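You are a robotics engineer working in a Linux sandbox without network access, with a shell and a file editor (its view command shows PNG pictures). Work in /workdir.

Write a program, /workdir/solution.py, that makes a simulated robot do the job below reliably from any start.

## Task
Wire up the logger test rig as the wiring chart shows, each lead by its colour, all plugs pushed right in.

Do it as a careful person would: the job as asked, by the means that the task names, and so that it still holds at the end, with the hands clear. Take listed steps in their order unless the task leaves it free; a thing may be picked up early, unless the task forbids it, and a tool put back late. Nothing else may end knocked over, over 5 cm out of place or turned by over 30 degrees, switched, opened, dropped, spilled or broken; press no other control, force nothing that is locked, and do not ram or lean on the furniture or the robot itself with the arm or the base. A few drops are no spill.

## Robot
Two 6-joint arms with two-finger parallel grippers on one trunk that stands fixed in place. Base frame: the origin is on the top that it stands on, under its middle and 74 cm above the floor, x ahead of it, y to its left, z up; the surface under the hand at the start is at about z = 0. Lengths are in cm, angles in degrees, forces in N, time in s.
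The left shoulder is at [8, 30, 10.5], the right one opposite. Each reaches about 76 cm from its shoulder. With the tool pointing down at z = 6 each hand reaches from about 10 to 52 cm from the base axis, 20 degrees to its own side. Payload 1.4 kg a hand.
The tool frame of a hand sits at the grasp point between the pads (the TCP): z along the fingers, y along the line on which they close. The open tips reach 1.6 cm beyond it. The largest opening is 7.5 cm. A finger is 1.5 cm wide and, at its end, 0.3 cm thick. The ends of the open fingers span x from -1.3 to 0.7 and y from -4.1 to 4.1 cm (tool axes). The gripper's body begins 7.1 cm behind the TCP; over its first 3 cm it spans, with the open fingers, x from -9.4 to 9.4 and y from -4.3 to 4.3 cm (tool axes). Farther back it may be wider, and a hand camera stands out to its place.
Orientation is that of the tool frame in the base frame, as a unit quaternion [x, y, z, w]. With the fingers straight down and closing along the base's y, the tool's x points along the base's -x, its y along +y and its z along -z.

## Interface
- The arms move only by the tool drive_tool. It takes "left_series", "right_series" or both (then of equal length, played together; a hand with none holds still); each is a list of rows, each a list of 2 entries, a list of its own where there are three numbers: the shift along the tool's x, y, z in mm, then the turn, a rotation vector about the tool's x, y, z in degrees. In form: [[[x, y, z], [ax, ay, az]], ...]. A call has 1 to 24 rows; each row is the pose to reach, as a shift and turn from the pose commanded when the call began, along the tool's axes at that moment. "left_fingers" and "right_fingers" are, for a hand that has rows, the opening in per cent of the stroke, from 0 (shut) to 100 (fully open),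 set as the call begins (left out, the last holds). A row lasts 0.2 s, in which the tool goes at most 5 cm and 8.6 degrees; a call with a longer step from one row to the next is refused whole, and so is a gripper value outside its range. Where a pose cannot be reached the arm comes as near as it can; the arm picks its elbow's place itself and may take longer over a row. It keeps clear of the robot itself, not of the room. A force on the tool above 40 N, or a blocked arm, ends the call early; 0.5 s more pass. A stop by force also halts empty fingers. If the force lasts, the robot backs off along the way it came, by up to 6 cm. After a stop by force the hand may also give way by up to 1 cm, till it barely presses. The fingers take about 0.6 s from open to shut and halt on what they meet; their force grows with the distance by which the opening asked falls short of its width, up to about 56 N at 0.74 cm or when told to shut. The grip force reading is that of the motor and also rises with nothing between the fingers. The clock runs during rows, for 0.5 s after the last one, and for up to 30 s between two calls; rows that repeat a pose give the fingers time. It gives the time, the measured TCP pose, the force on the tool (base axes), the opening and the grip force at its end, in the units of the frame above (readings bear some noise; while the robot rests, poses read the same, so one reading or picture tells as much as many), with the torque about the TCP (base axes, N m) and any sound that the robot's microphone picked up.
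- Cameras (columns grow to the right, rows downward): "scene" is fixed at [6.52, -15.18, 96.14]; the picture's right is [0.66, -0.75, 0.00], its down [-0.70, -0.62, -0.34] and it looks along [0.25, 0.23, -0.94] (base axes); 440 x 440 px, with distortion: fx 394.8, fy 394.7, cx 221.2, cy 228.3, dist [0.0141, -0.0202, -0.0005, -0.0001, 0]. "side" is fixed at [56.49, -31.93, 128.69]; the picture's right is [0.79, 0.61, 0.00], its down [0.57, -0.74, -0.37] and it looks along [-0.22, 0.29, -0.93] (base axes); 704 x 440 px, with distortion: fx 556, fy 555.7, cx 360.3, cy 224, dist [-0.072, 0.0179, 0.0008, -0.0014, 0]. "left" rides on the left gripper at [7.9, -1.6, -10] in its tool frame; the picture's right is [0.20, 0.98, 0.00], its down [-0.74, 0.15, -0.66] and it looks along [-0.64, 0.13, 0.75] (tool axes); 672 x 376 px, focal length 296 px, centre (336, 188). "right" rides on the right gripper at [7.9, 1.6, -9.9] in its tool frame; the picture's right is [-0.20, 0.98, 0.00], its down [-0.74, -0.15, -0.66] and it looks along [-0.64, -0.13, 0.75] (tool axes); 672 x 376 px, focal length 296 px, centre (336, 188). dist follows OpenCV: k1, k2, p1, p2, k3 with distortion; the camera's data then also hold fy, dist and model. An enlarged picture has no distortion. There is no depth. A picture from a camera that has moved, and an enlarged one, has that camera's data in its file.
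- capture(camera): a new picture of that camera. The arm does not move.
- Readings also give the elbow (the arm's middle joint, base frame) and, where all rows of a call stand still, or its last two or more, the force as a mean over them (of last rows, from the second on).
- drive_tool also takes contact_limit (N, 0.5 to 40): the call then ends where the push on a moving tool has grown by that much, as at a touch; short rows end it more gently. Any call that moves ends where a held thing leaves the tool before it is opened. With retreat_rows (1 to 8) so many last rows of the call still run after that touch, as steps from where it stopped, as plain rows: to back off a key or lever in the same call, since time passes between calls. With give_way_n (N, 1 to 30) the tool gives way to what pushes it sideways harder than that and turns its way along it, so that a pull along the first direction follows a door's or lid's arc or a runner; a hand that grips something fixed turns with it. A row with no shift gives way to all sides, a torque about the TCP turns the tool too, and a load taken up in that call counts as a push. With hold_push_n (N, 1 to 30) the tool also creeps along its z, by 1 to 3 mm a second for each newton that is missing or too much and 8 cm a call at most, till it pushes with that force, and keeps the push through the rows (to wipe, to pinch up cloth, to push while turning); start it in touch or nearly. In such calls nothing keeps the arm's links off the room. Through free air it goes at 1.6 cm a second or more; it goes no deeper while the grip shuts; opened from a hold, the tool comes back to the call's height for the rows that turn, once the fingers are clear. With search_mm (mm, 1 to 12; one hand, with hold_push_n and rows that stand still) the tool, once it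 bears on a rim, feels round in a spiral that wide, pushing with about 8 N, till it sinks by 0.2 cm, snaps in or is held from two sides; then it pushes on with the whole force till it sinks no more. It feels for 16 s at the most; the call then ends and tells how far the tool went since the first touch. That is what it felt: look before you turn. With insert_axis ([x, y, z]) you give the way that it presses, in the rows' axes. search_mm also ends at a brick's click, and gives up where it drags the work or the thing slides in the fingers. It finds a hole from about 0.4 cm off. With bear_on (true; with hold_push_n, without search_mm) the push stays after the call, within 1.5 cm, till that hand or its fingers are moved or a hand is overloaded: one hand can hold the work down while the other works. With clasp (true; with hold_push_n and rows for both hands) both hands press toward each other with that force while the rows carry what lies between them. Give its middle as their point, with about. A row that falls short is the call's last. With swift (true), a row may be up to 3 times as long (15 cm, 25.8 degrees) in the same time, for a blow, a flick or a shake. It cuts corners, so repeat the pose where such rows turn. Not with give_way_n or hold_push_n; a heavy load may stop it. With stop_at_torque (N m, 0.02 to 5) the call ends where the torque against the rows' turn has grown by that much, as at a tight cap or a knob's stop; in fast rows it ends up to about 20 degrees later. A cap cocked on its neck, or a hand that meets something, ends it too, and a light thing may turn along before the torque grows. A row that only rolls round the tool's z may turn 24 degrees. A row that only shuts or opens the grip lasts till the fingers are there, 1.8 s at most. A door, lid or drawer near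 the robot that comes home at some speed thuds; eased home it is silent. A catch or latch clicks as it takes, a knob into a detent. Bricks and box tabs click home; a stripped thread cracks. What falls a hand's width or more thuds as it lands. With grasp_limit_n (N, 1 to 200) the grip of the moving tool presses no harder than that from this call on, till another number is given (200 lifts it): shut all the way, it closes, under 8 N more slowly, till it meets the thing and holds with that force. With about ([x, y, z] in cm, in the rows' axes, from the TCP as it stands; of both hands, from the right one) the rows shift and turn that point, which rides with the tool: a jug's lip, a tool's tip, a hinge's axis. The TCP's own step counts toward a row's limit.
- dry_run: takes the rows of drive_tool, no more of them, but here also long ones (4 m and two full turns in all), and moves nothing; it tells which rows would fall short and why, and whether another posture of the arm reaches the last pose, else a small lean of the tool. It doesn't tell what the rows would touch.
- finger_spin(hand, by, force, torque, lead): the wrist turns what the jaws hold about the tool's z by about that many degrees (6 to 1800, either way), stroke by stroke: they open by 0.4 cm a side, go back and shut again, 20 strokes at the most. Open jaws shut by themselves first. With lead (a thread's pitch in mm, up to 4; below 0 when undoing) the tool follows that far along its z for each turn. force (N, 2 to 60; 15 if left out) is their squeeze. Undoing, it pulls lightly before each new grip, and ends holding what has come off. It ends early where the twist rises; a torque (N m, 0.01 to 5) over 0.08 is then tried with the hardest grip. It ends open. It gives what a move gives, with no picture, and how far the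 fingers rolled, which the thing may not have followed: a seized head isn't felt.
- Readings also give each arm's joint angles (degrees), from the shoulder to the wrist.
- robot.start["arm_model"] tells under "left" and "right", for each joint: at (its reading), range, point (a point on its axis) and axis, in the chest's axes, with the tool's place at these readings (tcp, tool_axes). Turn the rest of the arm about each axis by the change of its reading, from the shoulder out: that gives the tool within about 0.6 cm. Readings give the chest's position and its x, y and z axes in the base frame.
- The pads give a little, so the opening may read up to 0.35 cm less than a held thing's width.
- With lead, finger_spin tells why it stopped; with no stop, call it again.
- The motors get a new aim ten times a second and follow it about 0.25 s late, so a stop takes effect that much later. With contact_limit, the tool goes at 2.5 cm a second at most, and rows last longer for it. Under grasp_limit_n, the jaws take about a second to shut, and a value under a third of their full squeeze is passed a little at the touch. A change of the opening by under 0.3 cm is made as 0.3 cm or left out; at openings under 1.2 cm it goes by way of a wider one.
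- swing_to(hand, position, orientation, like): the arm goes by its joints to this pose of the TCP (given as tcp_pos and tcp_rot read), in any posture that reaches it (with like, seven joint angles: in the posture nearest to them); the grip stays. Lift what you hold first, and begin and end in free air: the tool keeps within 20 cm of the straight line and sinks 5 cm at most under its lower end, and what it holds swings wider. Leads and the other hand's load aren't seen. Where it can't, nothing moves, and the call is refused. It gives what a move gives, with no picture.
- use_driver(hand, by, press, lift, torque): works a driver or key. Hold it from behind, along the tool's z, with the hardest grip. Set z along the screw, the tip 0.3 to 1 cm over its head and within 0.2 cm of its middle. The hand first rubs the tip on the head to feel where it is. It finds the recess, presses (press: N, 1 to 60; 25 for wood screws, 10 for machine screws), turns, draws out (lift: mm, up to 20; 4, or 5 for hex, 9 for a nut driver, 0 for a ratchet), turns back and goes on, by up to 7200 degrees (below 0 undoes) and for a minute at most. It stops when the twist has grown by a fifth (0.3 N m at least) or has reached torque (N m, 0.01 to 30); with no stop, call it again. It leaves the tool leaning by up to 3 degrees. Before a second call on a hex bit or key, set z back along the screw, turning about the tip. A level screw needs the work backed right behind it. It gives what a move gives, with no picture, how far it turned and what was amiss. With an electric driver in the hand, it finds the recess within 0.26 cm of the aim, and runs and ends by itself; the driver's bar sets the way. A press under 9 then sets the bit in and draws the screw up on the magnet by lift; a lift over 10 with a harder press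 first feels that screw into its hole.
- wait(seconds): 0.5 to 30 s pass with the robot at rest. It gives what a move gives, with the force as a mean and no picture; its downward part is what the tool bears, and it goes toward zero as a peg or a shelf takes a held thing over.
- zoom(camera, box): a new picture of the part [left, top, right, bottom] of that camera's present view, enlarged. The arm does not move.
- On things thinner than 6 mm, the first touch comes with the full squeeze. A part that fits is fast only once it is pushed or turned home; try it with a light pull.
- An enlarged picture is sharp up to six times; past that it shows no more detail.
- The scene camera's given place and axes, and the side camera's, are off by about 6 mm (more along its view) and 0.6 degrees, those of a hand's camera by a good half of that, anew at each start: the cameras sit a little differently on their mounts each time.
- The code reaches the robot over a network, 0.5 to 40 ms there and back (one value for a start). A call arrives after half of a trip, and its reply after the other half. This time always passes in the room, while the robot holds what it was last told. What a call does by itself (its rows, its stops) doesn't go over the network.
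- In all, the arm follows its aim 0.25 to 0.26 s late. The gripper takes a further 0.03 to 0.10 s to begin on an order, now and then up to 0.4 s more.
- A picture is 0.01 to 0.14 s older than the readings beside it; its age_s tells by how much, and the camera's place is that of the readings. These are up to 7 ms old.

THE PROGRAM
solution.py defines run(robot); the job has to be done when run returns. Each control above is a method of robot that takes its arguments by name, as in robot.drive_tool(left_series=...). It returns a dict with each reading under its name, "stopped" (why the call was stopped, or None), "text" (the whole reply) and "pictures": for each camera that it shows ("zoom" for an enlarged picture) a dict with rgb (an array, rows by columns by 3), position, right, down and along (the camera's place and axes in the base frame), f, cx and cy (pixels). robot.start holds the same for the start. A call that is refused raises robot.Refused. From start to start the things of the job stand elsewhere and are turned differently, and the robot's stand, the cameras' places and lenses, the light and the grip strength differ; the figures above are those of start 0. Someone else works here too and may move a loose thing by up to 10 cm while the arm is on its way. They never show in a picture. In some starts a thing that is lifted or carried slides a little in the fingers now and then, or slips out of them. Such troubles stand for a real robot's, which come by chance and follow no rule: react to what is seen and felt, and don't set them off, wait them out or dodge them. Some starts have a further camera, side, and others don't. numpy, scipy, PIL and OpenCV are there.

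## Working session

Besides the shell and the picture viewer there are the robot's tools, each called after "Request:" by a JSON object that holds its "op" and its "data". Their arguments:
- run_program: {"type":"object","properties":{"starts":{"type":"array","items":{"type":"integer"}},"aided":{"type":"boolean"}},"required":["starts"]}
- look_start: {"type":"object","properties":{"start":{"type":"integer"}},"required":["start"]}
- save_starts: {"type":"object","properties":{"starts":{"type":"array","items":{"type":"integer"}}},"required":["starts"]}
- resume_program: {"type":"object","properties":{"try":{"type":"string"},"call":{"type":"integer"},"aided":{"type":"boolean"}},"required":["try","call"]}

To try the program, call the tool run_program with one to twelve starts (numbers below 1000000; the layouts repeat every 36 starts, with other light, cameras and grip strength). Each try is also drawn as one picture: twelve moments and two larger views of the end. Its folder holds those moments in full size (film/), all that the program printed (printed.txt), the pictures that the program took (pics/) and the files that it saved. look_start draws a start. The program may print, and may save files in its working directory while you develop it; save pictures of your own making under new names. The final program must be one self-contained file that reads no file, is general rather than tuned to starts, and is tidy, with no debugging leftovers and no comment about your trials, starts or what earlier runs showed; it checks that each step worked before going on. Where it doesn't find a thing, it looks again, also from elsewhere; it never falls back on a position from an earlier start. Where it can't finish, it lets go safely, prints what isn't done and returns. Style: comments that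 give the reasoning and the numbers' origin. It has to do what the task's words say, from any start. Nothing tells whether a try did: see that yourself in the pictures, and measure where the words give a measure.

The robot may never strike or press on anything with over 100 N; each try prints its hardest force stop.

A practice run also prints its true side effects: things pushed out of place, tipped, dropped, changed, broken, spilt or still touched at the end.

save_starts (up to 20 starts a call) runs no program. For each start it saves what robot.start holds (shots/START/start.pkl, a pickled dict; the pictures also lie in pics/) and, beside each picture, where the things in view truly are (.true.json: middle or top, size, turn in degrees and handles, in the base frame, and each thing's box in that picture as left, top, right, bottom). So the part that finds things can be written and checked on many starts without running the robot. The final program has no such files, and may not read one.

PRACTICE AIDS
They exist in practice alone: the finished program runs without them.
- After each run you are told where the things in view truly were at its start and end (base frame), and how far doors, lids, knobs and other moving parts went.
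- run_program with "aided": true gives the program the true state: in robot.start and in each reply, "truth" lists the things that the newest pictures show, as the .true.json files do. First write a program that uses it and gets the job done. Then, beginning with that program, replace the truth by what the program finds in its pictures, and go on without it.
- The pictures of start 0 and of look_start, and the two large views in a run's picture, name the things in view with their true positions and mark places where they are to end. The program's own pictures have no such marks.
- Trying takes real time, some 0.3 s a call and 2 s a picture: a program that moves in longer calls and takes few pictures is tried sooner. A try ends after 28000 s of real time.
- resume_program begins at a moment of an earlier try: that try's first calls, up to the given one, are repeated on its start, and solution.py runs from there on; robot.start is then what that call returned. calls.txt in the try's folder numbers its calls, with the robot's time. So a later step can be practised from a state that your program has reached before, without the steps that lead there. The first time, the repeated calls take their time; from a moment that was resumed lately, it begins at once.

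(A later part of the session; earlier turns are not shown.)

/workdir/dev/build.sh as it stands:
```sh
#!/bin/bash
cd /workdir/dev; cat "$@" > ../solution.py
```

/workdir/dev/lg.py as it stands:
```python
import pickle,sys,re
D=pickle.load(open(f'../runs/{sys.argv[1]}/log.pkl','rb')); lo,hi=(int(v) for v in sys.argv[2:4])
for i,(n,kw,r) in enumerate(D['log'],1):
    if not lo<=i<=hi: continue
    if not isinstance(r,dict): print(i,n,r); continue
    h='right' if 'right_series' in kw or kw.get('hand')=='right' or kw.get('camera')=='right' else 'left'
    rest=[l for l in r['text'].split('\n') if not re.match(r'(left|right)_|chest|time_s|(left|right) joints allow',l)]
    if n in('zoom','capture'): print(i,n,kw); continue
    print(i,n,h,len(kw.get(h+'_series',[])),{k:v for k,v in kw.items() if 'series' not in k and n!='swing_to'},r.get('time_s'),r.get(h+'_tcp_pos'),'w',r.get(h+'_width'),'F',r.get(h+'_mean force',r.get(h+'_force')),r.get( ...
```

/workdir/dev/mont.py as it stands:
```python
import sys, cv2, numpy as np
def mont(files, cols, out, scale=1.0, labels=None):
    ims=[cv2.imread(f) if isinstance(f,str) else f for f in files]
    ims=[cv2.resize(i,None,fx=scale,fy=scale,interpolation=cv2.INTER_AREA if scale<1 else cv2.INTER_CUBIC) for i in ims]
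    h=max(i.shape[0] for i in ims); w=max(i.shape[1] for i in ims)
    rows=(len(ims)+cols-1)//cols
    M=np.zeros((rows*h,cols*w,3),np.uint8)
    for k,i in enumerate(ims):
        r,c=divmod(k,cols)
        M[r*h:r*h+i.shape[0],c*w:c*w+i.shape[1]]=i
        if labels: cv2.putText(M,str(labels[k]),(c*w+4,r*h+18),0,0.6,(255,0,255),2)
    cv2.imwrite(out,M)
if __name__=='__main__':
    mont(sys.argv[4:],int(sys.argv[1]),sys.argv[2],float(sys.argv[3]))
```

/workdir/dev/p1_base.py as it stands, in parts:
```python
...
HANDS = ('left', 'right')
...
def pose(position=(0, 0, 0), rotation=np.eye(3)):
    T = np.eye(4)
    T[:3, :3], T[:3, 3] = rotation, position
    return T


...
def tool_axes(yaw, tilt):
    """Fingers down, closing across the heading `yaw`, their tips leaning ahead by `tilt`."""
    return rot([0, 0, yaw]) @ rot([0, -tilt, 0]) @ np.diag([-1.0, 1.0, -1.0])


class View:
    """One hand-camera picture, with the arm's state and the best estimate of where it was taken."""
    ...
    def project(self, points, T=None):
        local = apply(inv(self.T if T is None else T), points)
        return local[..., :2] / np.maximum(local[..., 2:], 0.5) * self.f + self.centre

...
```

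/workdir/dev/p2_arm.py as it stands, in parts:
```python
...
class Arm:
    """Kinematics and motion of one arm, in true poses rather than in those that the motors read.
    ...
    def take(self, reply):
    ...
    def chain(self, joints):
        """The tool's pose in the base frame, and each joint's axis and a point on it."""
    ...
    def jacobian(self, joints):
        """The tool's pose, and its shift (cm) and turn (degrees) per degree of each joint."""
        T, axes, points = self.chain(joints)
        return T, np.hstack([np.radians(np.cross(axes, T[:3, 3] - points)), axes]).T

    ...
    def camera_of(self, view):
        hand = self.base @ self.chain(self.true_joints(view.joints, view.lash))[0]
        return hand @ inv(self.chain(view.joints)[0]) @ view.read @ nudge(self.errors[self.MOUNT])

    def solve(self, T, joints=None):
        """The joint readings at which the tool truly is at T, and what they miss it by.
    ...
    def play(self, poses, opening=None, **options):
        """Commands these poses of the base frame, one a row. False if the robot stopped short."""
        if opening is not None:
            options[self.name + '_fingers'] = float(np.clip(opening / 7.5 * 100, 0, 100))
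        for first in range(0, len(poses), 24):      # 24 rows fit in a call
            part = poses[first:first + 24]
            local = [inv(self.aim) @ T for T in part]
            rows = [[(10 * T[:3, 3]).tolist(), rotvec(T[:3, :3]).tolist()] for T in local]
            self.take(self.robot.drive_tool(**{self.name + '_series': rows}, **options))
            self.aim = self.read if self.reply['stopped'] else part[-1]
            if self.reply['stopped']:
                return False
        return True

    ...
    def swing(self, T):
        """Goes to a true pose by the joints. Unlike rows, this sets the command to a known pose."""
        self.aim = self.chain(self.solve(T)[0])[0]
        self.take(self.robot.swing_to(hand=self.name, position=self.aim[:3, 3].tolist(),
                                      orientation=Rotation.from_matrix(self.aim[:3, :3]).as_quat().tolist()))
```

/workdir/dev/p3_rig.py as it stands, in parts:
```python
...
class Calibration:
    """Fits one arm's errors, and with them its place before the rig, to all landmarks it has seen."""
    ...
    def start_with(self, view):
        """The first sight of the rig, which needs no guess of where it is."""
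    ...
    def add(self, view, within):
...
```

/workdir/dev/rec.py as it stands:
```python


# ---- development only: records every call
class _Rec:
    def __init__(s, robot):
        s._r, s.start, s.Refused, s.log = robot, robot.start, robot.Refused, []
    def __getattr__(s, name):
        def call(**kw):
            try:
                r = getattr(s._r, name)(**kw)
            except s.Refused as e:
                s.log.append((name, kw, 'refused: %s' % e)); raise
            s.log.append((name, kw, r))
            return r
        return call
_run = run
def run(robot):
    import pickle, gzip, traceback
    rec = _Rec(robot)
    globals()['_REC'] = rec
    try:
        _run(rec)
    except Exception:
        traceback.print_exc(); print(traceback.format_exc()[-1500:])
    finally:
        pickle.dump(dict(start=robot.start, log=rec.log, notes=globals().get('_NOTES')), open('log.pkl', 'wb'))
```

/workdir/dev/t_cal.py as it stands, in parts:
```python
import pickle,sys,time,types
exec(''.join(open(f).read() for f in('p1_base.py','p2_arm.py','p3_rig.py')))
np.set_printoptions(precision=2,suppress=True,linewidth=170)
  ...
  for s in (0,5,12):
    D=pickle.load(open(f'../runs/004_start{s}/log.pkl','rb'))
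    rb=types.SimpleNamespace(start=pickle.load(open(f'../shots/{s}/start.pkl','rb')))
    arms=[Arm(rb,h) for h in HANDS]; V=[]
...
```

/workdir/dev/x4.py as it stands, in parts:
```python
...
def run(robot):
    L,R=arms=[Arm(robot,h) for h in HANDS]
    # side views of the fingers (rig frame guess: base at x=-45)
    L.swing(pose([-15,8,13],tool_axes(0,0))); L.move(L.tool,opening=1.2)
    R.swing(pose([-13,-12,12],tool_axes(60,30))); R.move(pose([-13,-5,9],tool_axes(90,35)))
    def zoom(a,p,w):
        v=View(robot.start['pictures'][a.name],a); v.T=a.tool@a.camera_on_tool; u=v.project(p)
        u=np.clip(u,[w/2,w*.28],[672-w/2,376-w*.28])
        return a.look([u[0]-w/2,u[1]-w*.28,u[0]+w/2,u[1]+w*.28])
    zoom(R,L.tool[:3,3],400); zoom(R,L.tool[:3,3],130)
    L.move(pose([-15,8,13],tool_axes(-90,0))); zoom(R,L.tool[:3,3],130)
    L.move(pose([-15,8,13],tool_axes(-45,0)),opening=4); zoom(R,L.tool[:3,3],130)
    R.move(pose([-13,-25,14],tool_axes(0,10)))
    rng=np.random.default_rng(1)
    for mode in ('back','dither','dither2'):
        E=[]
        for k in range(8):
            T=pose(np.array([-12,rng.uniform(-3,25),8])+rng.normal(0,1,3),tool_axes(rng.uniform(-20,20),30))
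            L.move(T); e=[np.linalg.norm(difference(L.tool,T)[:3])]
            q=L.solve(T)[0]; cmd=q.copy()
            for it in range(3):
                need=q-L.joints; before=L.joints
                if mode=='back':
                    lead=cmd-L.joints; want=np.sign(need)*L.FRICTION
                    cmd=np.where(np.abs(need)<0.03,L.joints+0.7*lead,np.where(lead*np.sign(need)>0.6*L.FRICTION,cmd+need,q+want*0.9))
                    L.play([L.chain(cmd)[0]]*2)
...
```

View /workdir/dev/v/a.png

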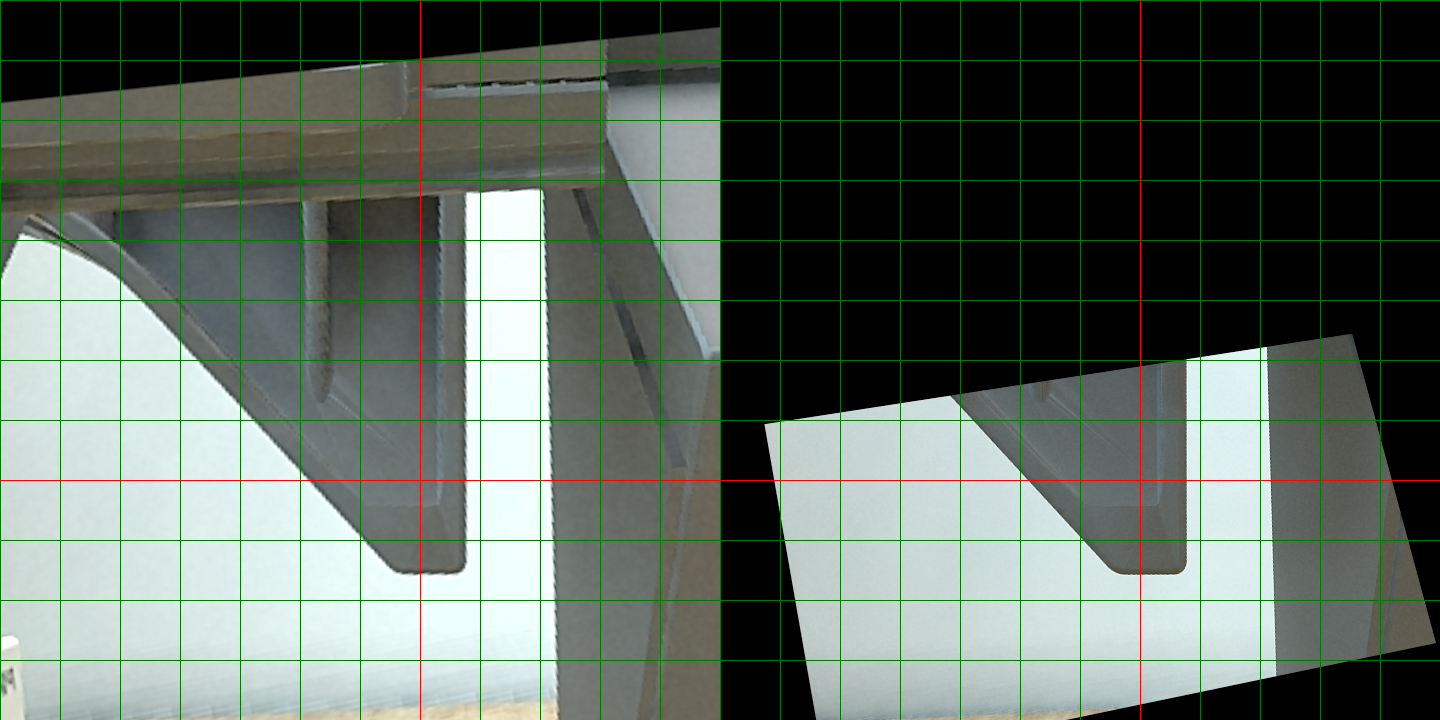

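```bash
cd /workdir/dev
cat > t_f2.py <<'E'
from t_cal import *
ims=[]
for s in (0,5,12):
    D=pickle.load(open(f'../runs/004_start{s}/log.pkl','rb'))
    rb=types.SimpleNamespace(start=pickle.load(open(f'../shots/{s}/start.pkl','rb')))
    arms=[Arm(rb,h) for h in HANDS]; V=[]
    for l in D['log']:
        a=arms[HANDS.index(l['hand'])]; a.take(l['read']); V.append(View(l['pic'],a))
    for a,first in zip(arms,(12,32)):
        C=Calibration(a); C.start_with(V[first])
        own=[v for v in V if v.arm is a and v.f<300]
        for v in own: v.T=a.camera_of(v); C.add(v,1.2)
        im=np.percentile(np.array([v.rgb for v in own]),80,axis=0).astype(np.uint8); v=own[0]; v.T=a.camera_on_tool; w=v.opening/2
        S=5; im=cv2.resize(im[100:200,220:450,::-1],None,fx=S,fy=S,interpolation=cv2.INTER_CUBIC)
        for T,col in((a.mount,(0,0,255)),(a.camera_on_tool,(0,255,0))):
          for sg in(1,-1):
            P=np.array([[-1.9,w,0],[-.45,w,1.57],[.55,w,1.57],[.75,w,1.37],[.75,w,-1],[.75,w,1.37],[.75,w+.3,1.37]])*[1,sg,1]
            u=(v.project(P,T)-[220,100]+.5)*S-.5; cv2.polylines(im,[(u*16).astype(np.int32)],False,col,1,cv2.LINE_AA,4)
        ims.append(np.hstack([im[:,:330],im[:,-330:]]))
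mont(ims,2,'v/a.png')
E
python t_f2.py
```

```text
(no output)
```

View /workdir/dev/v/a.png

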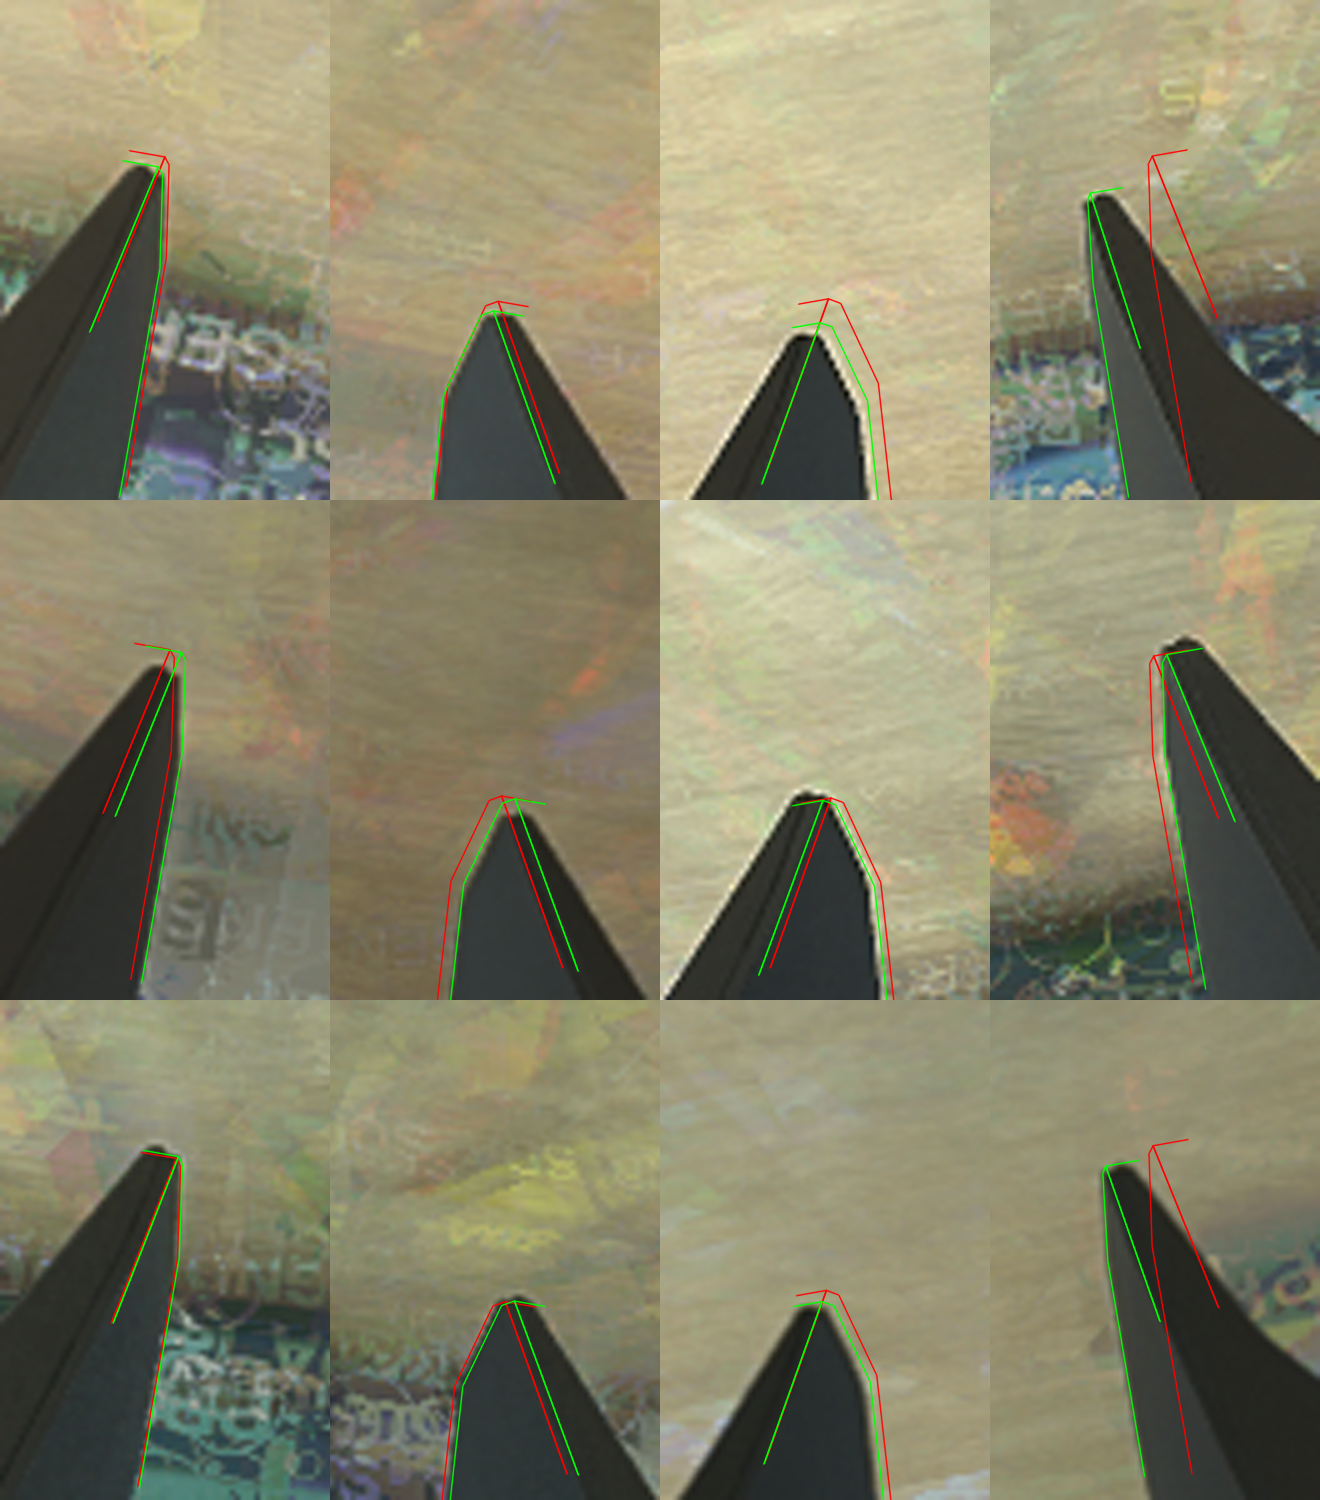

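```bash
cd /workdir/dev; python - <<'E'
s=open('p2_arm.py').read()
s=s.replace("""            self.aim = self.read if self.reply['stopped'] else part[-1]
            if self.reply['stopped']:
                return False
""","""            if self.reply['stopped'] or 'out of reach' in self.reply['text']:
                self.aim = self.read
                return False
            self.aim = part[-1]
""")
open('p2_arm.py','w').write(s)
s=open('x4.py').read()
a=s.index("    # side views"); b=s.index("    rng=")
s=s[:a]+"    L.swing(pose([-15,8,13],tool_axes(0,20)))\n"+s[b:]
s=s.replace("rng.uniform(-20,20),30","rng.uniform(-20,20),35")
open('x4.py','w').write(s)
E
./build.sh p1_base.py p2_arm.py p3_rig.py x4.py rec.py
```

```text
(no output)
```

Request:
{"op": "run_program", "data": {"starts": [0,7], "aided": true}}

```text
start 0: the program ran to its end; ended at 244 s after 106 calls; force stops 0; side effects: none; picture: runs/009_start0/film.png
truly, at the start (base frame, cm): red patch lead middle [26.1, 23.4, 0.3]; red patch plug middle [36.5, 24.6, 0.6], turned -95.0 degrees; red patch plug middle [36.2, 20.6, 0.6], turned -95.0 degrees; black patch lead middle [29.1, 7.3, 0.3]; black patch plug middle [39.5, 8.0, 0.6], turned -98.0 degrees; black patch plug middle [39.3, 4.0, 0.6], turned -99.0 degrees; blue patch lead middle [29.3, 32.4, 0.3]; blue patch plug middle [39.7, 34.4, 0.6], turned -90.0 degrees; blue patch plug middle [39.7, 30.4, 0.6], turned -90.0 degrees; yellow patch lead middle [26.5, 15.0, 0.3]; yellow patch plug middle [37.2, 16.4, 0.6], turned -87.0 degrees; yellow patch plug middle [36.3, 12.9, 0.6], turned -92.0 degrees; green patch lead middle [26.7, -19.4, 0.3]; green patch plug middle [37.2, -20.2, 0.6], turned -105.0 degrees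; green patch plug middle [36.1, -24.1, 0.6], turned -105.0 degrees; orange patch lead middle [25.7, -3.8, 0.3]
truly, at the end (base frame, cm): red patch lead middle [26.1, 23.4, 0.3]; red patch plug middle [36.5, 24.6, 0.6], turned -95.0 degrees; red patch plug middle [36.2, 20.6, 0.6], turned -95.0 degrees; black patch lead middle [29.1, 7.3, 0.3]; black patch plug middle [39.5, 8.0, 0.6], turned -98.0 degrees; black patch plug middle [39.3, 4.0, 0.6], turned -99.0 degrees; blue patch lead middle [29.3, 32.4, 0.3]; blue patch plug middle [39.7, 34.4, 0.6], turned -90.0 degrees; blue patch plug middle [39.7, 30.4, 0.6], turned -90.0 degrees; yellow patch lead middle [26.5, 15.0, 0.3]; yellow patch plug middle [37.2, 16.4, 0.6], turned -87.0 degrees; yellow patch plug middle [36.3, 12.9, 0.6], turned -92.0 degrees; green patch lead middle [26.7, -19.4, 0.3]; green patch plug middle [37.2, -20.2, 0.6], turned -105.0 degrees; green patch plug middle [36.1, -24.1, 0.6], turned -105.0 degrees; orange patch lead middle [25.7, -3.8, 0.3]
back mean mm [4.24 1.53 1.57 1.44 0.14] max [5.27 2.33 3.04 2.38 0.4 ] 47.5
dither mean mm [3.25 1.43 1.16 1.09 0.03] max [4.62 2.33 2.1  1.58 0.1 ] 156.6
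dither2 mean mm [3.44 1.45 1.57 0.95 0.05] max [5.91 2.72 2.11 1.54 0.17] 243.6

start 7: the program ran to its end; ended at 247 s after 106 calls; force stops 0; side effects: none; picture: runs/009_start7/film.png
truly, at the start (base frame, cm): red patch lead middle [22.3, 29.3, 0.3]; red patch plug middle [32.6, 28.2, 0.6], turned -104.0 degrees; red patch plug middle [31.6, 24.5, 0.6], turned -107.0 degrees; black patch lead middle [30.2, 11.2, 0.3]; black patch plug middle [40.8, 11.4, 0.6], turned -99.0 degrees; black patch plug middle [40.0, 7.4, 0.6], turned -104.0 degrees; blue patch lead middle [20.2, 34.3, 0.4]; blue patch plug middle [30.5, 36.2, 0.6], turned -89.0 degrees; blue patch plug middle [30.6, 32.3, 0.6], turned -94.0 degrees; yellow patch lead middle [29.4, 15.2, 0.3]; yellow patch plug middle [38.7, 19.6, 0.6], turned -77.0 degrees; yellow patch plug middle [40.1, 15.8, 0.6], turned -81.0 degrees; green patch lead middle [21.7, -8.6, 0.3]; green patch plug middle [32.1, -7.1, 0.6], turned -93.0 degrees; green patch plug middle [31.9, -11.1, 0.6], turned -93.0 degrees; orange patch lead middle [30.5, 0.4, 0.3]
truly, at the end (base frame, cm): red patch lead middle [22.3, 29.3, 0.3]; red patch plug middle [32.6, 28.2, 0.6], turned -104.0 degrees; red patch plug middle [31.6, 24.5, 0.6], turned -107.0 degrees; black patch lead middle [30.2, 11.2, 0.3]; black patch plug middle [40.8, 11.4, 0.6], turned -99.0 degrees; black patch plug middle [40.0, 7.4, 0.6], turned -104.0 degrees; blue patch lead middle [20.2, 34.3, 0.4]; blue patch plug middle [30.5, 36.2, 0.6], turned -89.0 degrees; blue patch plug middle [30.6, 32.3, 0.6], turned -94.0 degrees; yellow patch lead middle [29.4, 15.2, 0.3]; yellow patch plug middle [38.7, 19.6, 0.6], turned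 -77.0 degrees; yellow patch plug middle [40.1, 15.8, 0.6], turned -81.0 degrees; green patch lead middle [21.7, -8.6, 0.3]; green patch plug middle [32.1, -7.1, 0.6], turned -93.0 degrees; green patch plug middle [31.9, -11.1, 0.6], turned -93.0 degrees; orange patch lead middle [30.5, 0.4, 0.3]
back mean mm [3.79 1.72 1.66 1.97 0.11] max [6.79 2.59 2.51 3.01 0.36] 48.7
dither mean mm [3.56 2.44 1.   1.41 0.04] max [5.71 2.85 1.61 2.86 0.15] 159.1
dither2 mean mm [3.16 1.4  1.18 1.22 0.08] max [5.43 2.13 2.38 2.4  0.36] 247.2
```

```bash
cd /workdir/dev; cat > t_c.py <<'E'
from t_cal import *
D=pickle.load(open(f'../runs/009_start7/log.pkl','rb'))
for n in D['notes'][:15]+D['notes'][24:39]:
    if n['it']==0: print()
    print(n['mode'][:4],'need',n['q']-n['before'],'cmd-q',n['cmd']-n['q'],'moved',n['after']-n['before'],'cmd-after',n['cmd']-n['after'])
E
python t_c.py; python lg.py 009_start7 1 8; python lg.py 009_start7 37 42
```

```text
back need [-0.49 -0.36  0.18 -0.35  0.36 -0.19] cmd-q [-0.49 -0.36  0.36 -0.35  0.36 -0.19] moved [-0.76 -0.41  0.44 -0.46  0.27 -0.09] cmd-after [-0.21 -0.3   0.11 -0.25  0.46 -0.29]
back need [ 0.28  0.05 -0.25  0.11  0.09 -0.1 ] cmd-q [ 0.18  0.38 -0.36  0.32  0.46 -0.29] moved [ 0.3   0.01  0.02  0.    0.14 -0.32] cmd-after [ 0.16  0.43 -0.63  0.42  0.41 -0.07]
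back need [-0.02  0.05 -0.27  0.1  -0.05  0.22] cmd-q [ 0.13  0.43 -0.63  0.42 -0.27  0.23] moved [-0.01  0.02 -0.03  0.07 -0.32  0.21] cmd-after [ 0.11  0.45 -0.87  0.45  0.    0.23]

back need [ 0.26 -0.38 -0.85  0.59 -0.39 -0.32] cmd-q [ 0.26 -0.38 -0.85  0.59 -0.39 -0.32] moved [ 0.3  -0.37 -1.34  1.07 -0.59 -0.6 ] cmd-after [ 0.23 -0.39 -0.36  0.11 -0.19 -0.04]
back need [-0.03 -0.01  0.49 -0.48  0.2   0.28] cmd-q [-0.18 -0.26  0.36 -0.32  0.27  0.23] moved [-0.2  -0.05  0.31 -0.57  0.2   0.22] cmd-after [-0.02 -0.22  0.53 -0.23  0.27  0.28]
back need [0.16 0.05 0.17 0.09 0.   0.06] cmd-q [0.18 0.38 0.53 0.32 0.19 0.28] moved [0.3  0.12 0.29 0.48 0.08 0.06] cmd-after [ 0.04  0.3   0.42 -0.07  0.11  0.28]

back need [-0.57 -0.16  0.21 -0.24 -0.15 -0.37] cmd-q [-0.57 -0.38  0.36 -0.24 -0.27 -0.37] moved [-0.63 -0.53  0.33 -0.16 -0.07 -0.41] cmd-after [-0.52 -0.    0.25 -0.32 -0.34 -0.33]
back need [ 0.06  0.37 -0.11 -0.08 -0.07  0.04] cmd-q [ 0.18  0.38 -0.36 -0.32 -0.34  0.23] moved [ 0.48  0.62 -0.15 -0.03  0.02  0.44] cmd-after [-0.25  0.14 -0.32 -0.37 -0.43 -0.17]
back need [-0.43 -0.24  0.04 -0.05 -0.09 -0.4 ] cmd-q [-0.25 -0.38  0.36 -0.37 -0.43 -0.17] moved [-0.37 -0.02  0.01  0.   -0.31 -0.22] cmd-after [-0.3  -0.6   0.39 -0.43 -0.21 -0.35]

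back need [ 0.54  0.27 -0.68  0.36  0.43  0.05] cmd-q [ 0.54  0.27 -0.68  0.36  0.43  0.23] moved [ 0.98  0.25 -0.5   0.13  0.48  0.2 ] cmd-after [ 0.11  0.29 -0.85  0.6   0.37  0.07]
back need [-0.44  0.02 -0.18  0.24 -0.06 -0.15] cmd-q [-0.18  0.18 -0.85  0.6  -0.27 -0.23] moved [-0.46  0.06 -0.22  0.17 -0.22 -0.43] cmd-after [-0.15  0.15 -0.81  0.67 -0.1   0.05]
back need [ 0.03 -0.04  0.04  0.07  0.17  0.28] cmd-q [-0.13 -0.38  0.36  0.67  0.27  0.23] moved [-0.2  -0.06  0.14  0.22  0.02 -0.01] cmd-after [ 0.09 -0.36  0.27  0.51  0.41  0.52]

back need [-0.1  -0.11  0.    0.18  0.17  0.33] cmd-q [-0.18 -0.38 -0.    0.31  0.27  0.33] moved [-0.36 -0.59  0.08  0.1   0.02  0.3 ] cmd-after [ 0.08  0.1  -0.08  0.4   0.42  0.37]
back need [ 0.26  0.48 -0.08  0.08  0.15  0.04] cmd-q [ 0.18  0.38 -0.36  0.4   0.42  0.37] moved [ 0.19  0.06 -0.02  0.01  0.14 -0.02] cmd-after [ 0.25  0.8  -0.42  0.47  0.43  0.44]
back need [ 0.07  0.42 -0.06  0.08  0.01  0.06] cmd-q [ 0.25  0.8  -0.42  0.47  0.29  0.44] moved [-0.    0.74 -0.    0.43 -0.01  0.42] cmd-after [ 0.31  0.48 -0.48  0.12  0.32  0.08]

dith need [ 0.33  0.29 -0.46  0.44  0.49  0.49] cmd-q [0. 0. 0. 0. 0. 0.] moved [ 0.21  0.24 -0.17  0.49  0.41  0.32] cmd-after [ 0.12  0.05 -0.29 -0.05  0.08  0.17]
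dith need [ 0.12  0.05 -0.29 -0.05  0.08  0.17] cmd-q [ 0.08  0.04 -0.2  -0.03  0.06  0.12] moved [ 0.19  0.   -0.28  0.02 -0.01  0.29] cmd-after [ 0.01  0.09 -0.21 -0.1   0.14 -0.01]
dith need [-0.07  0.05 -0.01 -0.07  0.09 -0.12] cmd-q [ 0.04  0.07 -0.2  -0.08  0.12  0.03] moved [-0.19 -0.18  0.13 -0.01  0.08 -0.17] cmd-after [ 0.16  0.3  -0.34 -0.14  0.12  0.08]

dith need [ 0.57  0.46 -0.93  0.23  0.38  0.32] cmd-q [0. 0. 0. 0. 0. 0.] moved [ 0.21  0.34 -0.53  0.03  0.22  0.1 ] cmd-after [ 0.37  0.12 -0.4   0.2   0.16  0.22]
dith need [ 0.37  0.12 -0.4   0.2   0.16  0.22] cmd-q [ 0.26  0.08 -0.28  0.14  0.11  0.15] moved [ 0.62  0.15 -0.52  0.43  0.28  0.32] cmd-after [ 0.01  0.05 -0.16 -0.1  -0.    0.05]
dith need [-0.25 -0.03  0.12 -0.23 -0.12 -0.11] cmd-q [ 0.08  0.06 -0.2  -0.03  0.03  0.08] moved [ 0.08  0.02  0.04 -0.16  0.18  0.39] cmd-after [-0.25  0.02 -0.12 -0.1  -0.27 -0.42]

dith need [-0.6  -0.38  0.3  -0.11 -0.51 -0.37] cmd-q [0. 0. 0. 0. 0. 0.] moved [-0.57 -0.26  0.55 -0.19 -0.58 -0.33] cmd-after [-0.03 -0.12 -0.25  0.09  0.07 -0.04]
dith need [-0.03 -0.12 -0.25  0.09  0.07 -0.04] cmd-q [-0.02 -0.08 -0.17  0.06  0.05 -0.03] moved [-0.09 -0.15  0.    0.03 -0.01 -0.06] cmd-after [ 0.04 -0.05 -0.42  0.11  0.13 -0.01]
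dith need [ 0.06  0.03 -0.25  0.05  0.08  0.02] cmd-q [ 0.02 -0.06 -0.35  0.1   0.1  -0.02] moved [ 0.16  0.13 -0.44 -0.02  0.12  0.16] cmd-after [-0.08 -0.15 -0.16  0.17  0.06 -0.16]

dith need [ 0.2   0.61 -0.61  0.14  0.41  0.17] cmd-q [0. 0. 0. 0. 0. 0.] moved [ 0.2   0.7  -0.29  0.18  0.51  0.29] cmd-after [ 0.   -0.09 -0.32 -0.05 -0.1  -0.12]
dith need [ 0.   -0.09 -0.32 -0.05 -0.1  -0.12] cmd-q [ 0.   -0.06 -0.22 -0.03 -0.07 -0.08] moved [ 0.01 -0.11 -0.48  0.03 -0.29 -0.41] cmd-after [-0.01 -0.04 -0.06 -0.12  0.12  0.22]
dith need [-0.01  0.02  0.16 -0.08  0.19  0.3 ] cmd-q [-0.01 -0.05 -0.11 -0.09  0.06  0.13] moved [-0.01  0.11  0.26 -0.04  0.28  0.51] cmd-after [-0.01 -0.13 -0.21 -0.13 -0.04 -0.08]

dith need [-0.6  -0.6   0.39  0.19  0.33  0.37] cmd-q [0. 0. 0. 0. 0. 0.] moved [-0.63 -0.57  0.73  0.19  0.37  0.21] cmd-after [ 0.03 -0.03 -0.34  0.   -0.04  0.16]
dith need [ 0.03 -0.03 -0.34  0.   -0.04  0.16] cmd-q [ 0.02 -0.02 -0.24  0.   -0.03  0.11] moved [ 0.01 -0.05 -0.44  0.09 -0.22  0.2 ] cmd-after [ 0.04 -0.01 -0.14 -0.08  0.15  0.07]
dith need [ 0.02  0.01  0.1  -0.09  0.18 -0.04] cmd-q [ 0.03 -0.01 -0.17 -0.06  0.1   0.08] moved [ 0.13 -0.01  0.11 -0.06  0.3   0.09] cmd-after [-0.08  0.01 -0.18 -0.08 -0.02 -0.05]
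1 swing_to left 0 {} 1.3 [30.2, 7.84, 13.11] w 7.51 F [2.3, -1.4, 0.1]   
2 drive_tool left 4 {} 2.7 [33.83, 11.26, 6.87] w 7.51 F [1.5, -2.4, 1.0]   
3 drive_tool left 2 {} 3.6 [34.09, 11.72, 6.93] w 7.51 F [-0.5, -1.2, -0.1]   
4 drive_tool left 2 {} 4.6 [34.01, 11.64, 6.92] w 7.51 F [-0.9, 0.4, 0.1]   
5 drive_tool left 2 {} 5.5 [33.96, 11.55, 6.9] w 7.51 F [-0.3, 1.0, -0.3]   
6 wait left 0 {'seconds': 4} 10.1 [33.98, 11.53, 6.92] w 7.51 F [-0.81, 1.01, -0.53]   
7 drive_tool left 3 {} 11.2 [32.61, 9.51, 8.11] w 7.51 F [0.4, 0.8, -0.2]   
8 drive_tool left 2 {} 12.2 [32.61, 9.1, 8.91] w 7.51 F [0.0, 0.3, -1.1]   
37 drive_tool left 6 {} 50.4 [31.9, 14.14, 8.13] w 7.51 F [-0.3, 0.4, -0.6]   
38 drive_tool left 15 {} 54.0 [31.82, 14.19, 8.07] w 7.51 F [0.7, -0.3, 0.2]   
39 drive_tool left 15 {} 57.6 [31.87, 14.0, 8.22] w 7.51 F [0.3, 0.4, 0.6]   
40 drive_tool left 15 {} 61.2 [31.89, 14.15, 8.24] w 7.51 F [0.0, -0.2, 0.2]   
41 wait left 0 {'seconds': 4} 65.7 [31.9, 14.15, 8.24] w 7.51 F [-0.29, 0.1, 0.0]   
42 drive_tool left 3 {} 66.9 [33.09, 11.51, 7.54] w 7.51 F [-0.2, 1.8, -0.5]   
```

```bash
cd /workdir/dev; cat > t_c.py <<'E'
from t_cal import *
import matplotlib; matplotlib.use('Agg'); import matplotlib.pyplot as plt
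fig,ax=plt.subplots(4,6,figsize=(20,12))
for r0,s in enumerate((0,7)):
    D=pickle.load(open(f'../runs/009_start{s}/log.pkl','rb')); a=Arm(types.SimpleNamespace(start=D['start']),'left')
    k=0; X=[];Y=[];Q=[];M=[];G=[]
    for n in D['notes']:
        while True:
            r=D['log'][k][2]; k+=1; a.take(r)
            if np.abs(a.joints-n['after']).max()<1e-6: break
        T,J=a.jacobian(a.joints); w=np.r_[a.force/100*180/np.pi,r['left_ft_torque']]; tau=J.T@w
        X.append(n['cmd']-n['after']); Y.append(np.degrees(tau/a.STIFFNESS)); Q.append(a.joints); M.append(n['mode']=='back'); G.append(n['after']-n['before'])
    X,Y,Q,M,G=map(np.array,(X,Y,Q,M,G))
    for j in range(6):
        ax[r0,j].plot(X[M,j],Y[M,j],'r.',X[~M,j],Y[~M,j],'b.'); ax[r0,j].grid()
        ax[2+r0,j].plot(G[M,j],X[M,j],'r.',G[~M,j],X[~M,j],'b.'); ax[2+r0,j].grid()
plt.tight_layout(); plt.savefig('v/a.png',dpi=70)
E
python t_c.py
```

```text
Traceback (most recent call last):
  File "/workdir/dev/t_c.py", line 2, in <module>
    import matplotlib; matplotlib.use('Agg'); import matplotlib.pyplot as plt
    ^^^^^^^^^^^^^^^^^
ModuleNotFoundError: No module named 'matplotlib'
```

View /workdir/dev/v/a.png

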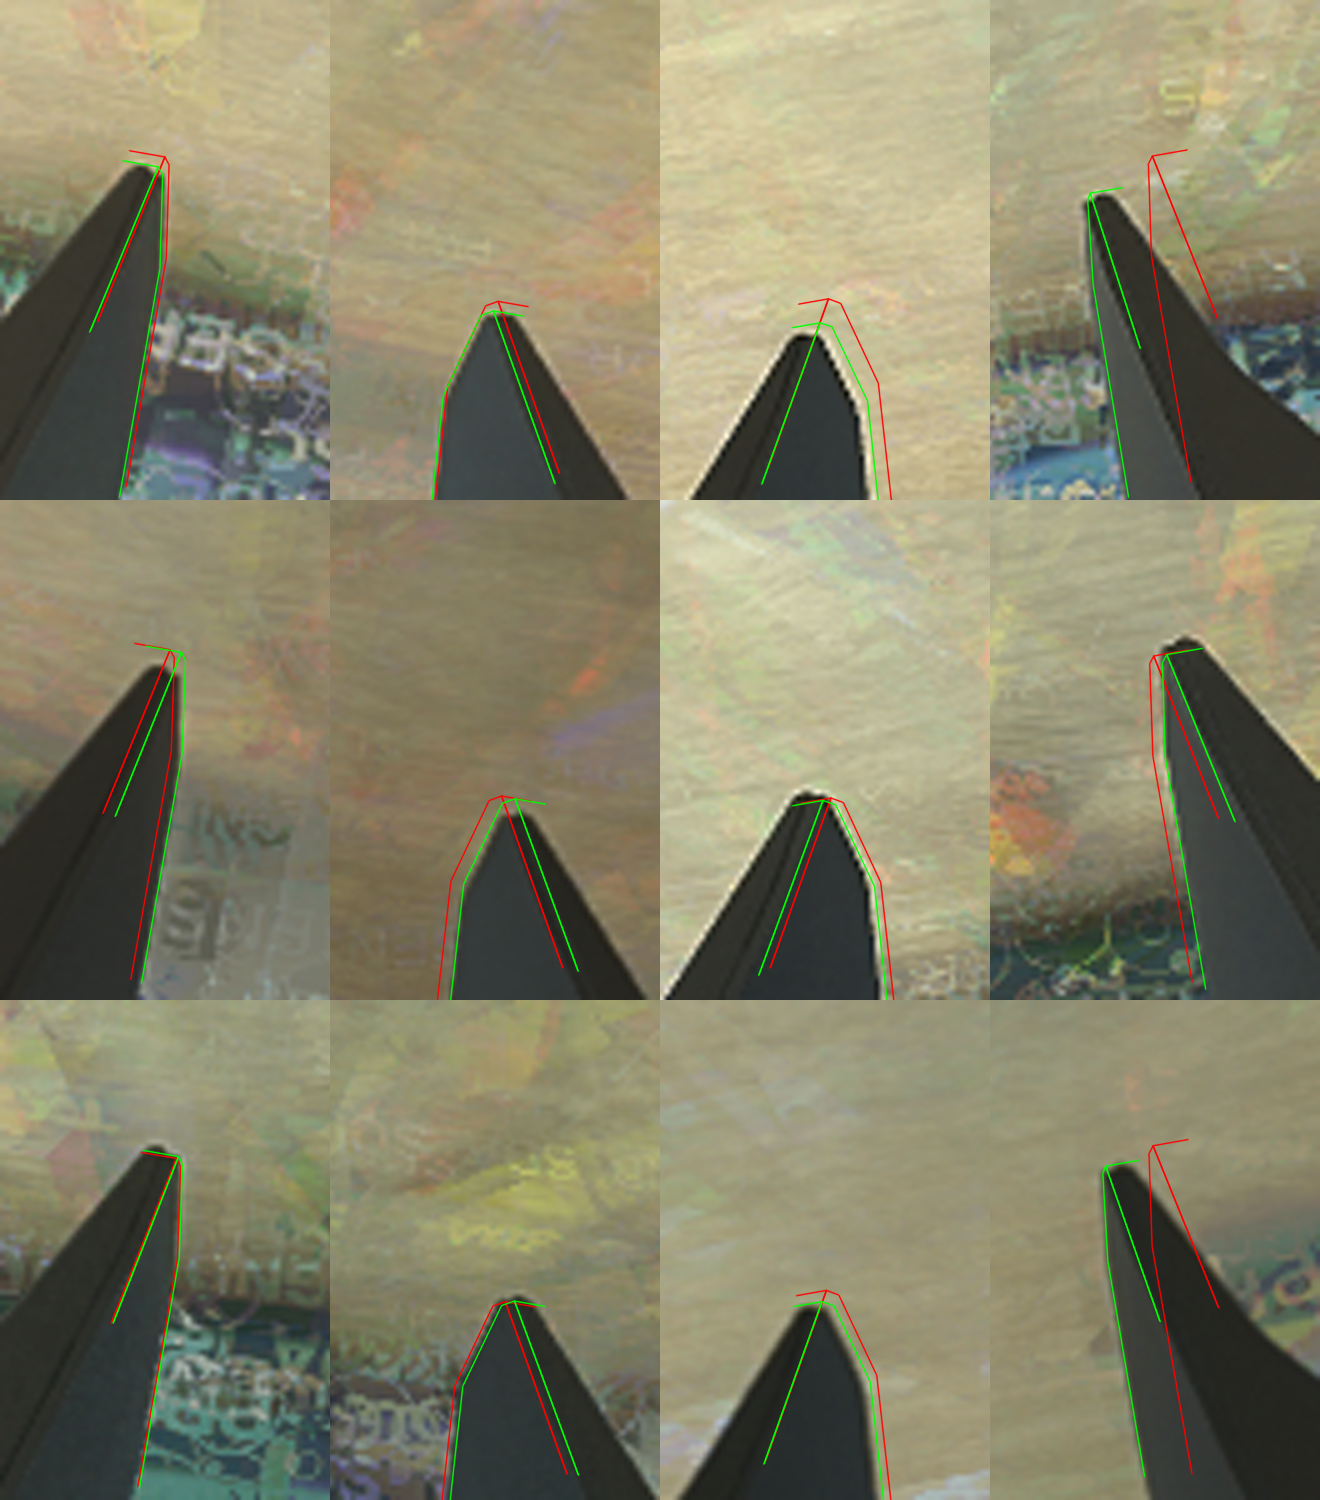

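```bash
cd /workdir/dev; cat >> mont.py <<'E'
def plot(series,lim=None,size=230,title=''):
    im=np.full((size,size,3),255,np.uint8); A=np.concatenate([np.c_[x,y] for x,y in series])
    x0,x1,y0,y1=lim or (A[:,0].min(),A[:,0].max()+1e-9,A[:,1].min(),A[:,1].max()+1e-9)
    f=lambda x,y:(int(8+(x-x0)/(x1-x0)*(size-16)),int(size-8-(y-y0)/(y1-y0)*(size-16)))
    cv2.line(im,f(x0,0),f(x1,0),(180,180,180)); cv2.line(im,f(0,y0),f(0,y1),(180,180,180)); cv2.rectangle(im,(0,0),(size-1,size-1),(0,0,0))
    for (x,y),c in zip(series,[(0,0,255),(255,0,0),(0,150,0),(0,0,0),(200,0,200),(0,160,200),(128,128,128)]):
        for a,b in zip(x,y): cv2.circle(im,f(a,b),2,c,-1)
    cv2.putText(im,'%s x%.2g..%.2g y%.2g..%.2g'%(title,x0,x1,y0,y1),(3,12),0,.36,(0,0,0)); return im
E
python - <<'E'
s=open('mont.py').read(); a=s.index("if __name__"); b=s.index("def plot"); open('mont.py','w').write(s[:a]+s[b:]+s[a:b])
s=open('t_c.py').read()
s=s.replace("import matplotlib; matplotlib.use('Agg'); import matplotlib.pyplot as plt\nfig,ax=plt.subplots(4,6,figsize=(20,12))","from mont import plot\nA=[];B=[]")
s=s[:s.index("        ax[r0")]+"        A.append(plot([(X[M,j],Y[M,j]),(X[~M,j],Y[~M,j])],(-1,1,-1,1))); B.append(plot([(G[M,j],X[M,j]),(G[~M,j],X[~M,j])],(-1,1,-1,1)))\nmont(A+B,6,'v/a.png')\n"
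open('t_c.py','w').write(s)
E
python t_c.py
```

```text
(no output)
```

View /workdir/dev/v/a.png

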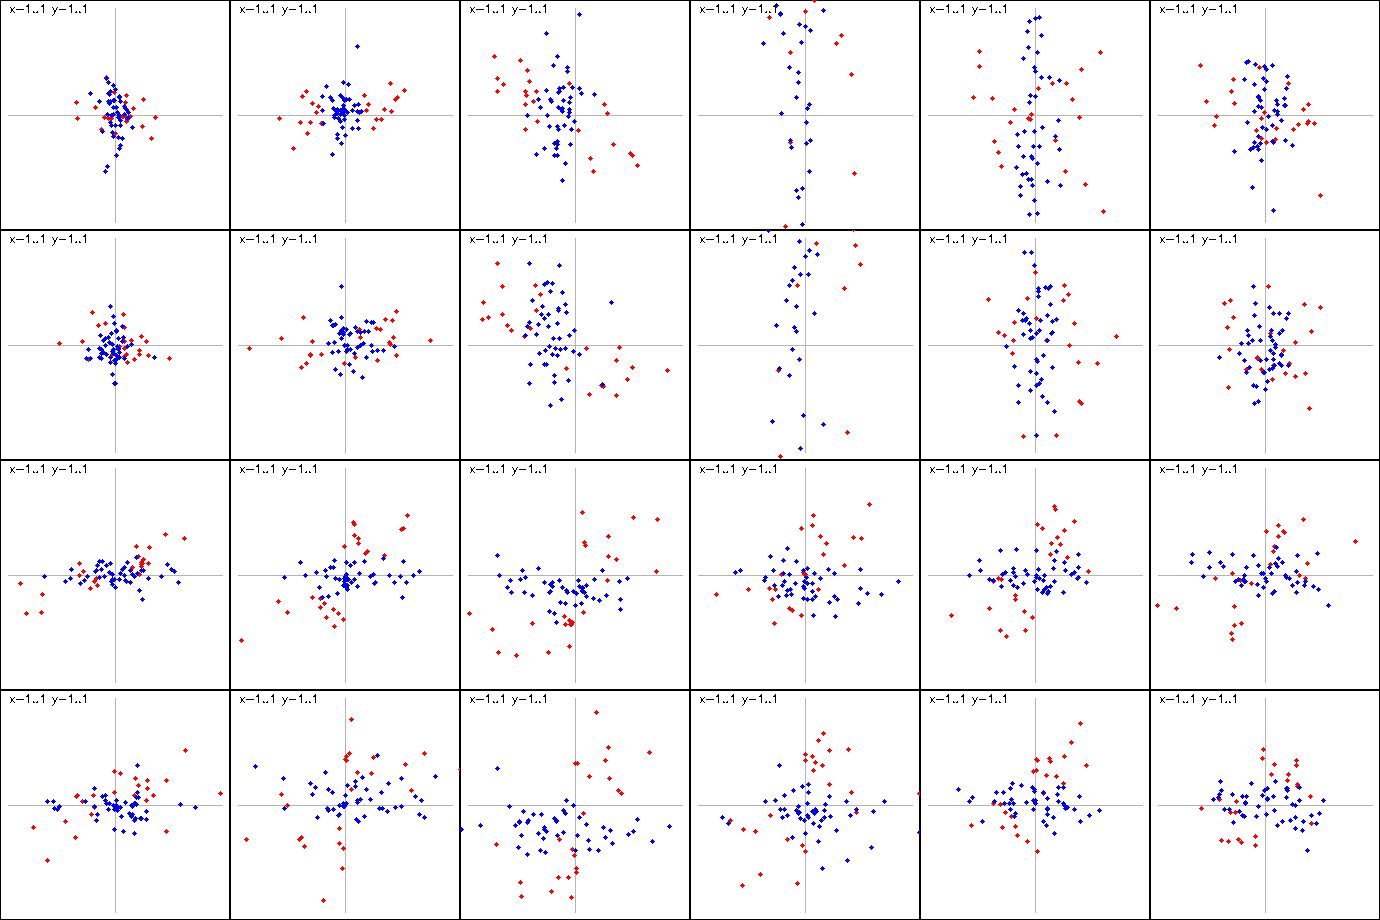

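```bash
cd /workdir/dev; cat > x4.py <<'E'


np.set_printoptions(precision=2,suppress=True,linewidth=170)
_NOTES=[]
def run(robot):
    L,R=arms=[Arm(robot,h) for h in HANDS]
    T=pose([-8,12,12],tool_axes(0,35)); L.swing(T); q=L.solve(T)[0]
    def go(cmd,tag,rows=1):
        L.play([L.chain(cmd)[0]]*rows); _NOTES.append(dict(tag=tag,cmd=cmd-q,after=L.joints-q))
    for k in list(range(0,25))+list(range(25,-1,-1)): go(q+0.06*k,'all')
    for k in list(range(0,20))+list(range(20,-1,-1)): go(q+0.08*k*np.array([0,0,0,1,1,0]),'wrist')
    for rep in range(8):
        amp=[2,-1.85,1.7,-1.55,1.4,-1.25,1.1,-0.95,0.8,0]
        L.play([L.chain(q+a*L.FRICTION)[0] for a in amp]); print(L.joints-q)
    for rep in range(6):
        L.play([L.chain(q+a)[0] for a in (-1,-1.5,-1.5,-1,-.5,0,0)]); print('up',L.joints-q)
    for rep in range(4):
        L.play([L.chain(q+a)[0] for a in (1,1.5,1.5,1,.5,0,0)]); print('down',L.joints-q)
E
./build.sh p1_base.py p2_arm.py p3_rig.py x4.py rec.py
cat > t_c.py <<'E'
from t_cal import *
from mont import plot
D=pickle.load(open(f'../runs/{sys.argv[1]}/log.pkl','rb')); A=[]
for tag in('all','wrist'):
    N=[n for n in D['notes'] if n['tag']==tag]; X=np.array([n['cmd'] for n in N]); Y=np.array([n['after'] for n in N]); h=len(N)//2; U=X[:,3]
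    A+=[plot([(U[:h],Y[:h,j]),(U[h:],Y[h:,j])],(-.1,1.7,-.6,1.8),260) for j in range(6)]
mont(A,6,'v/a.png')
E
```

```text
(no output)
```

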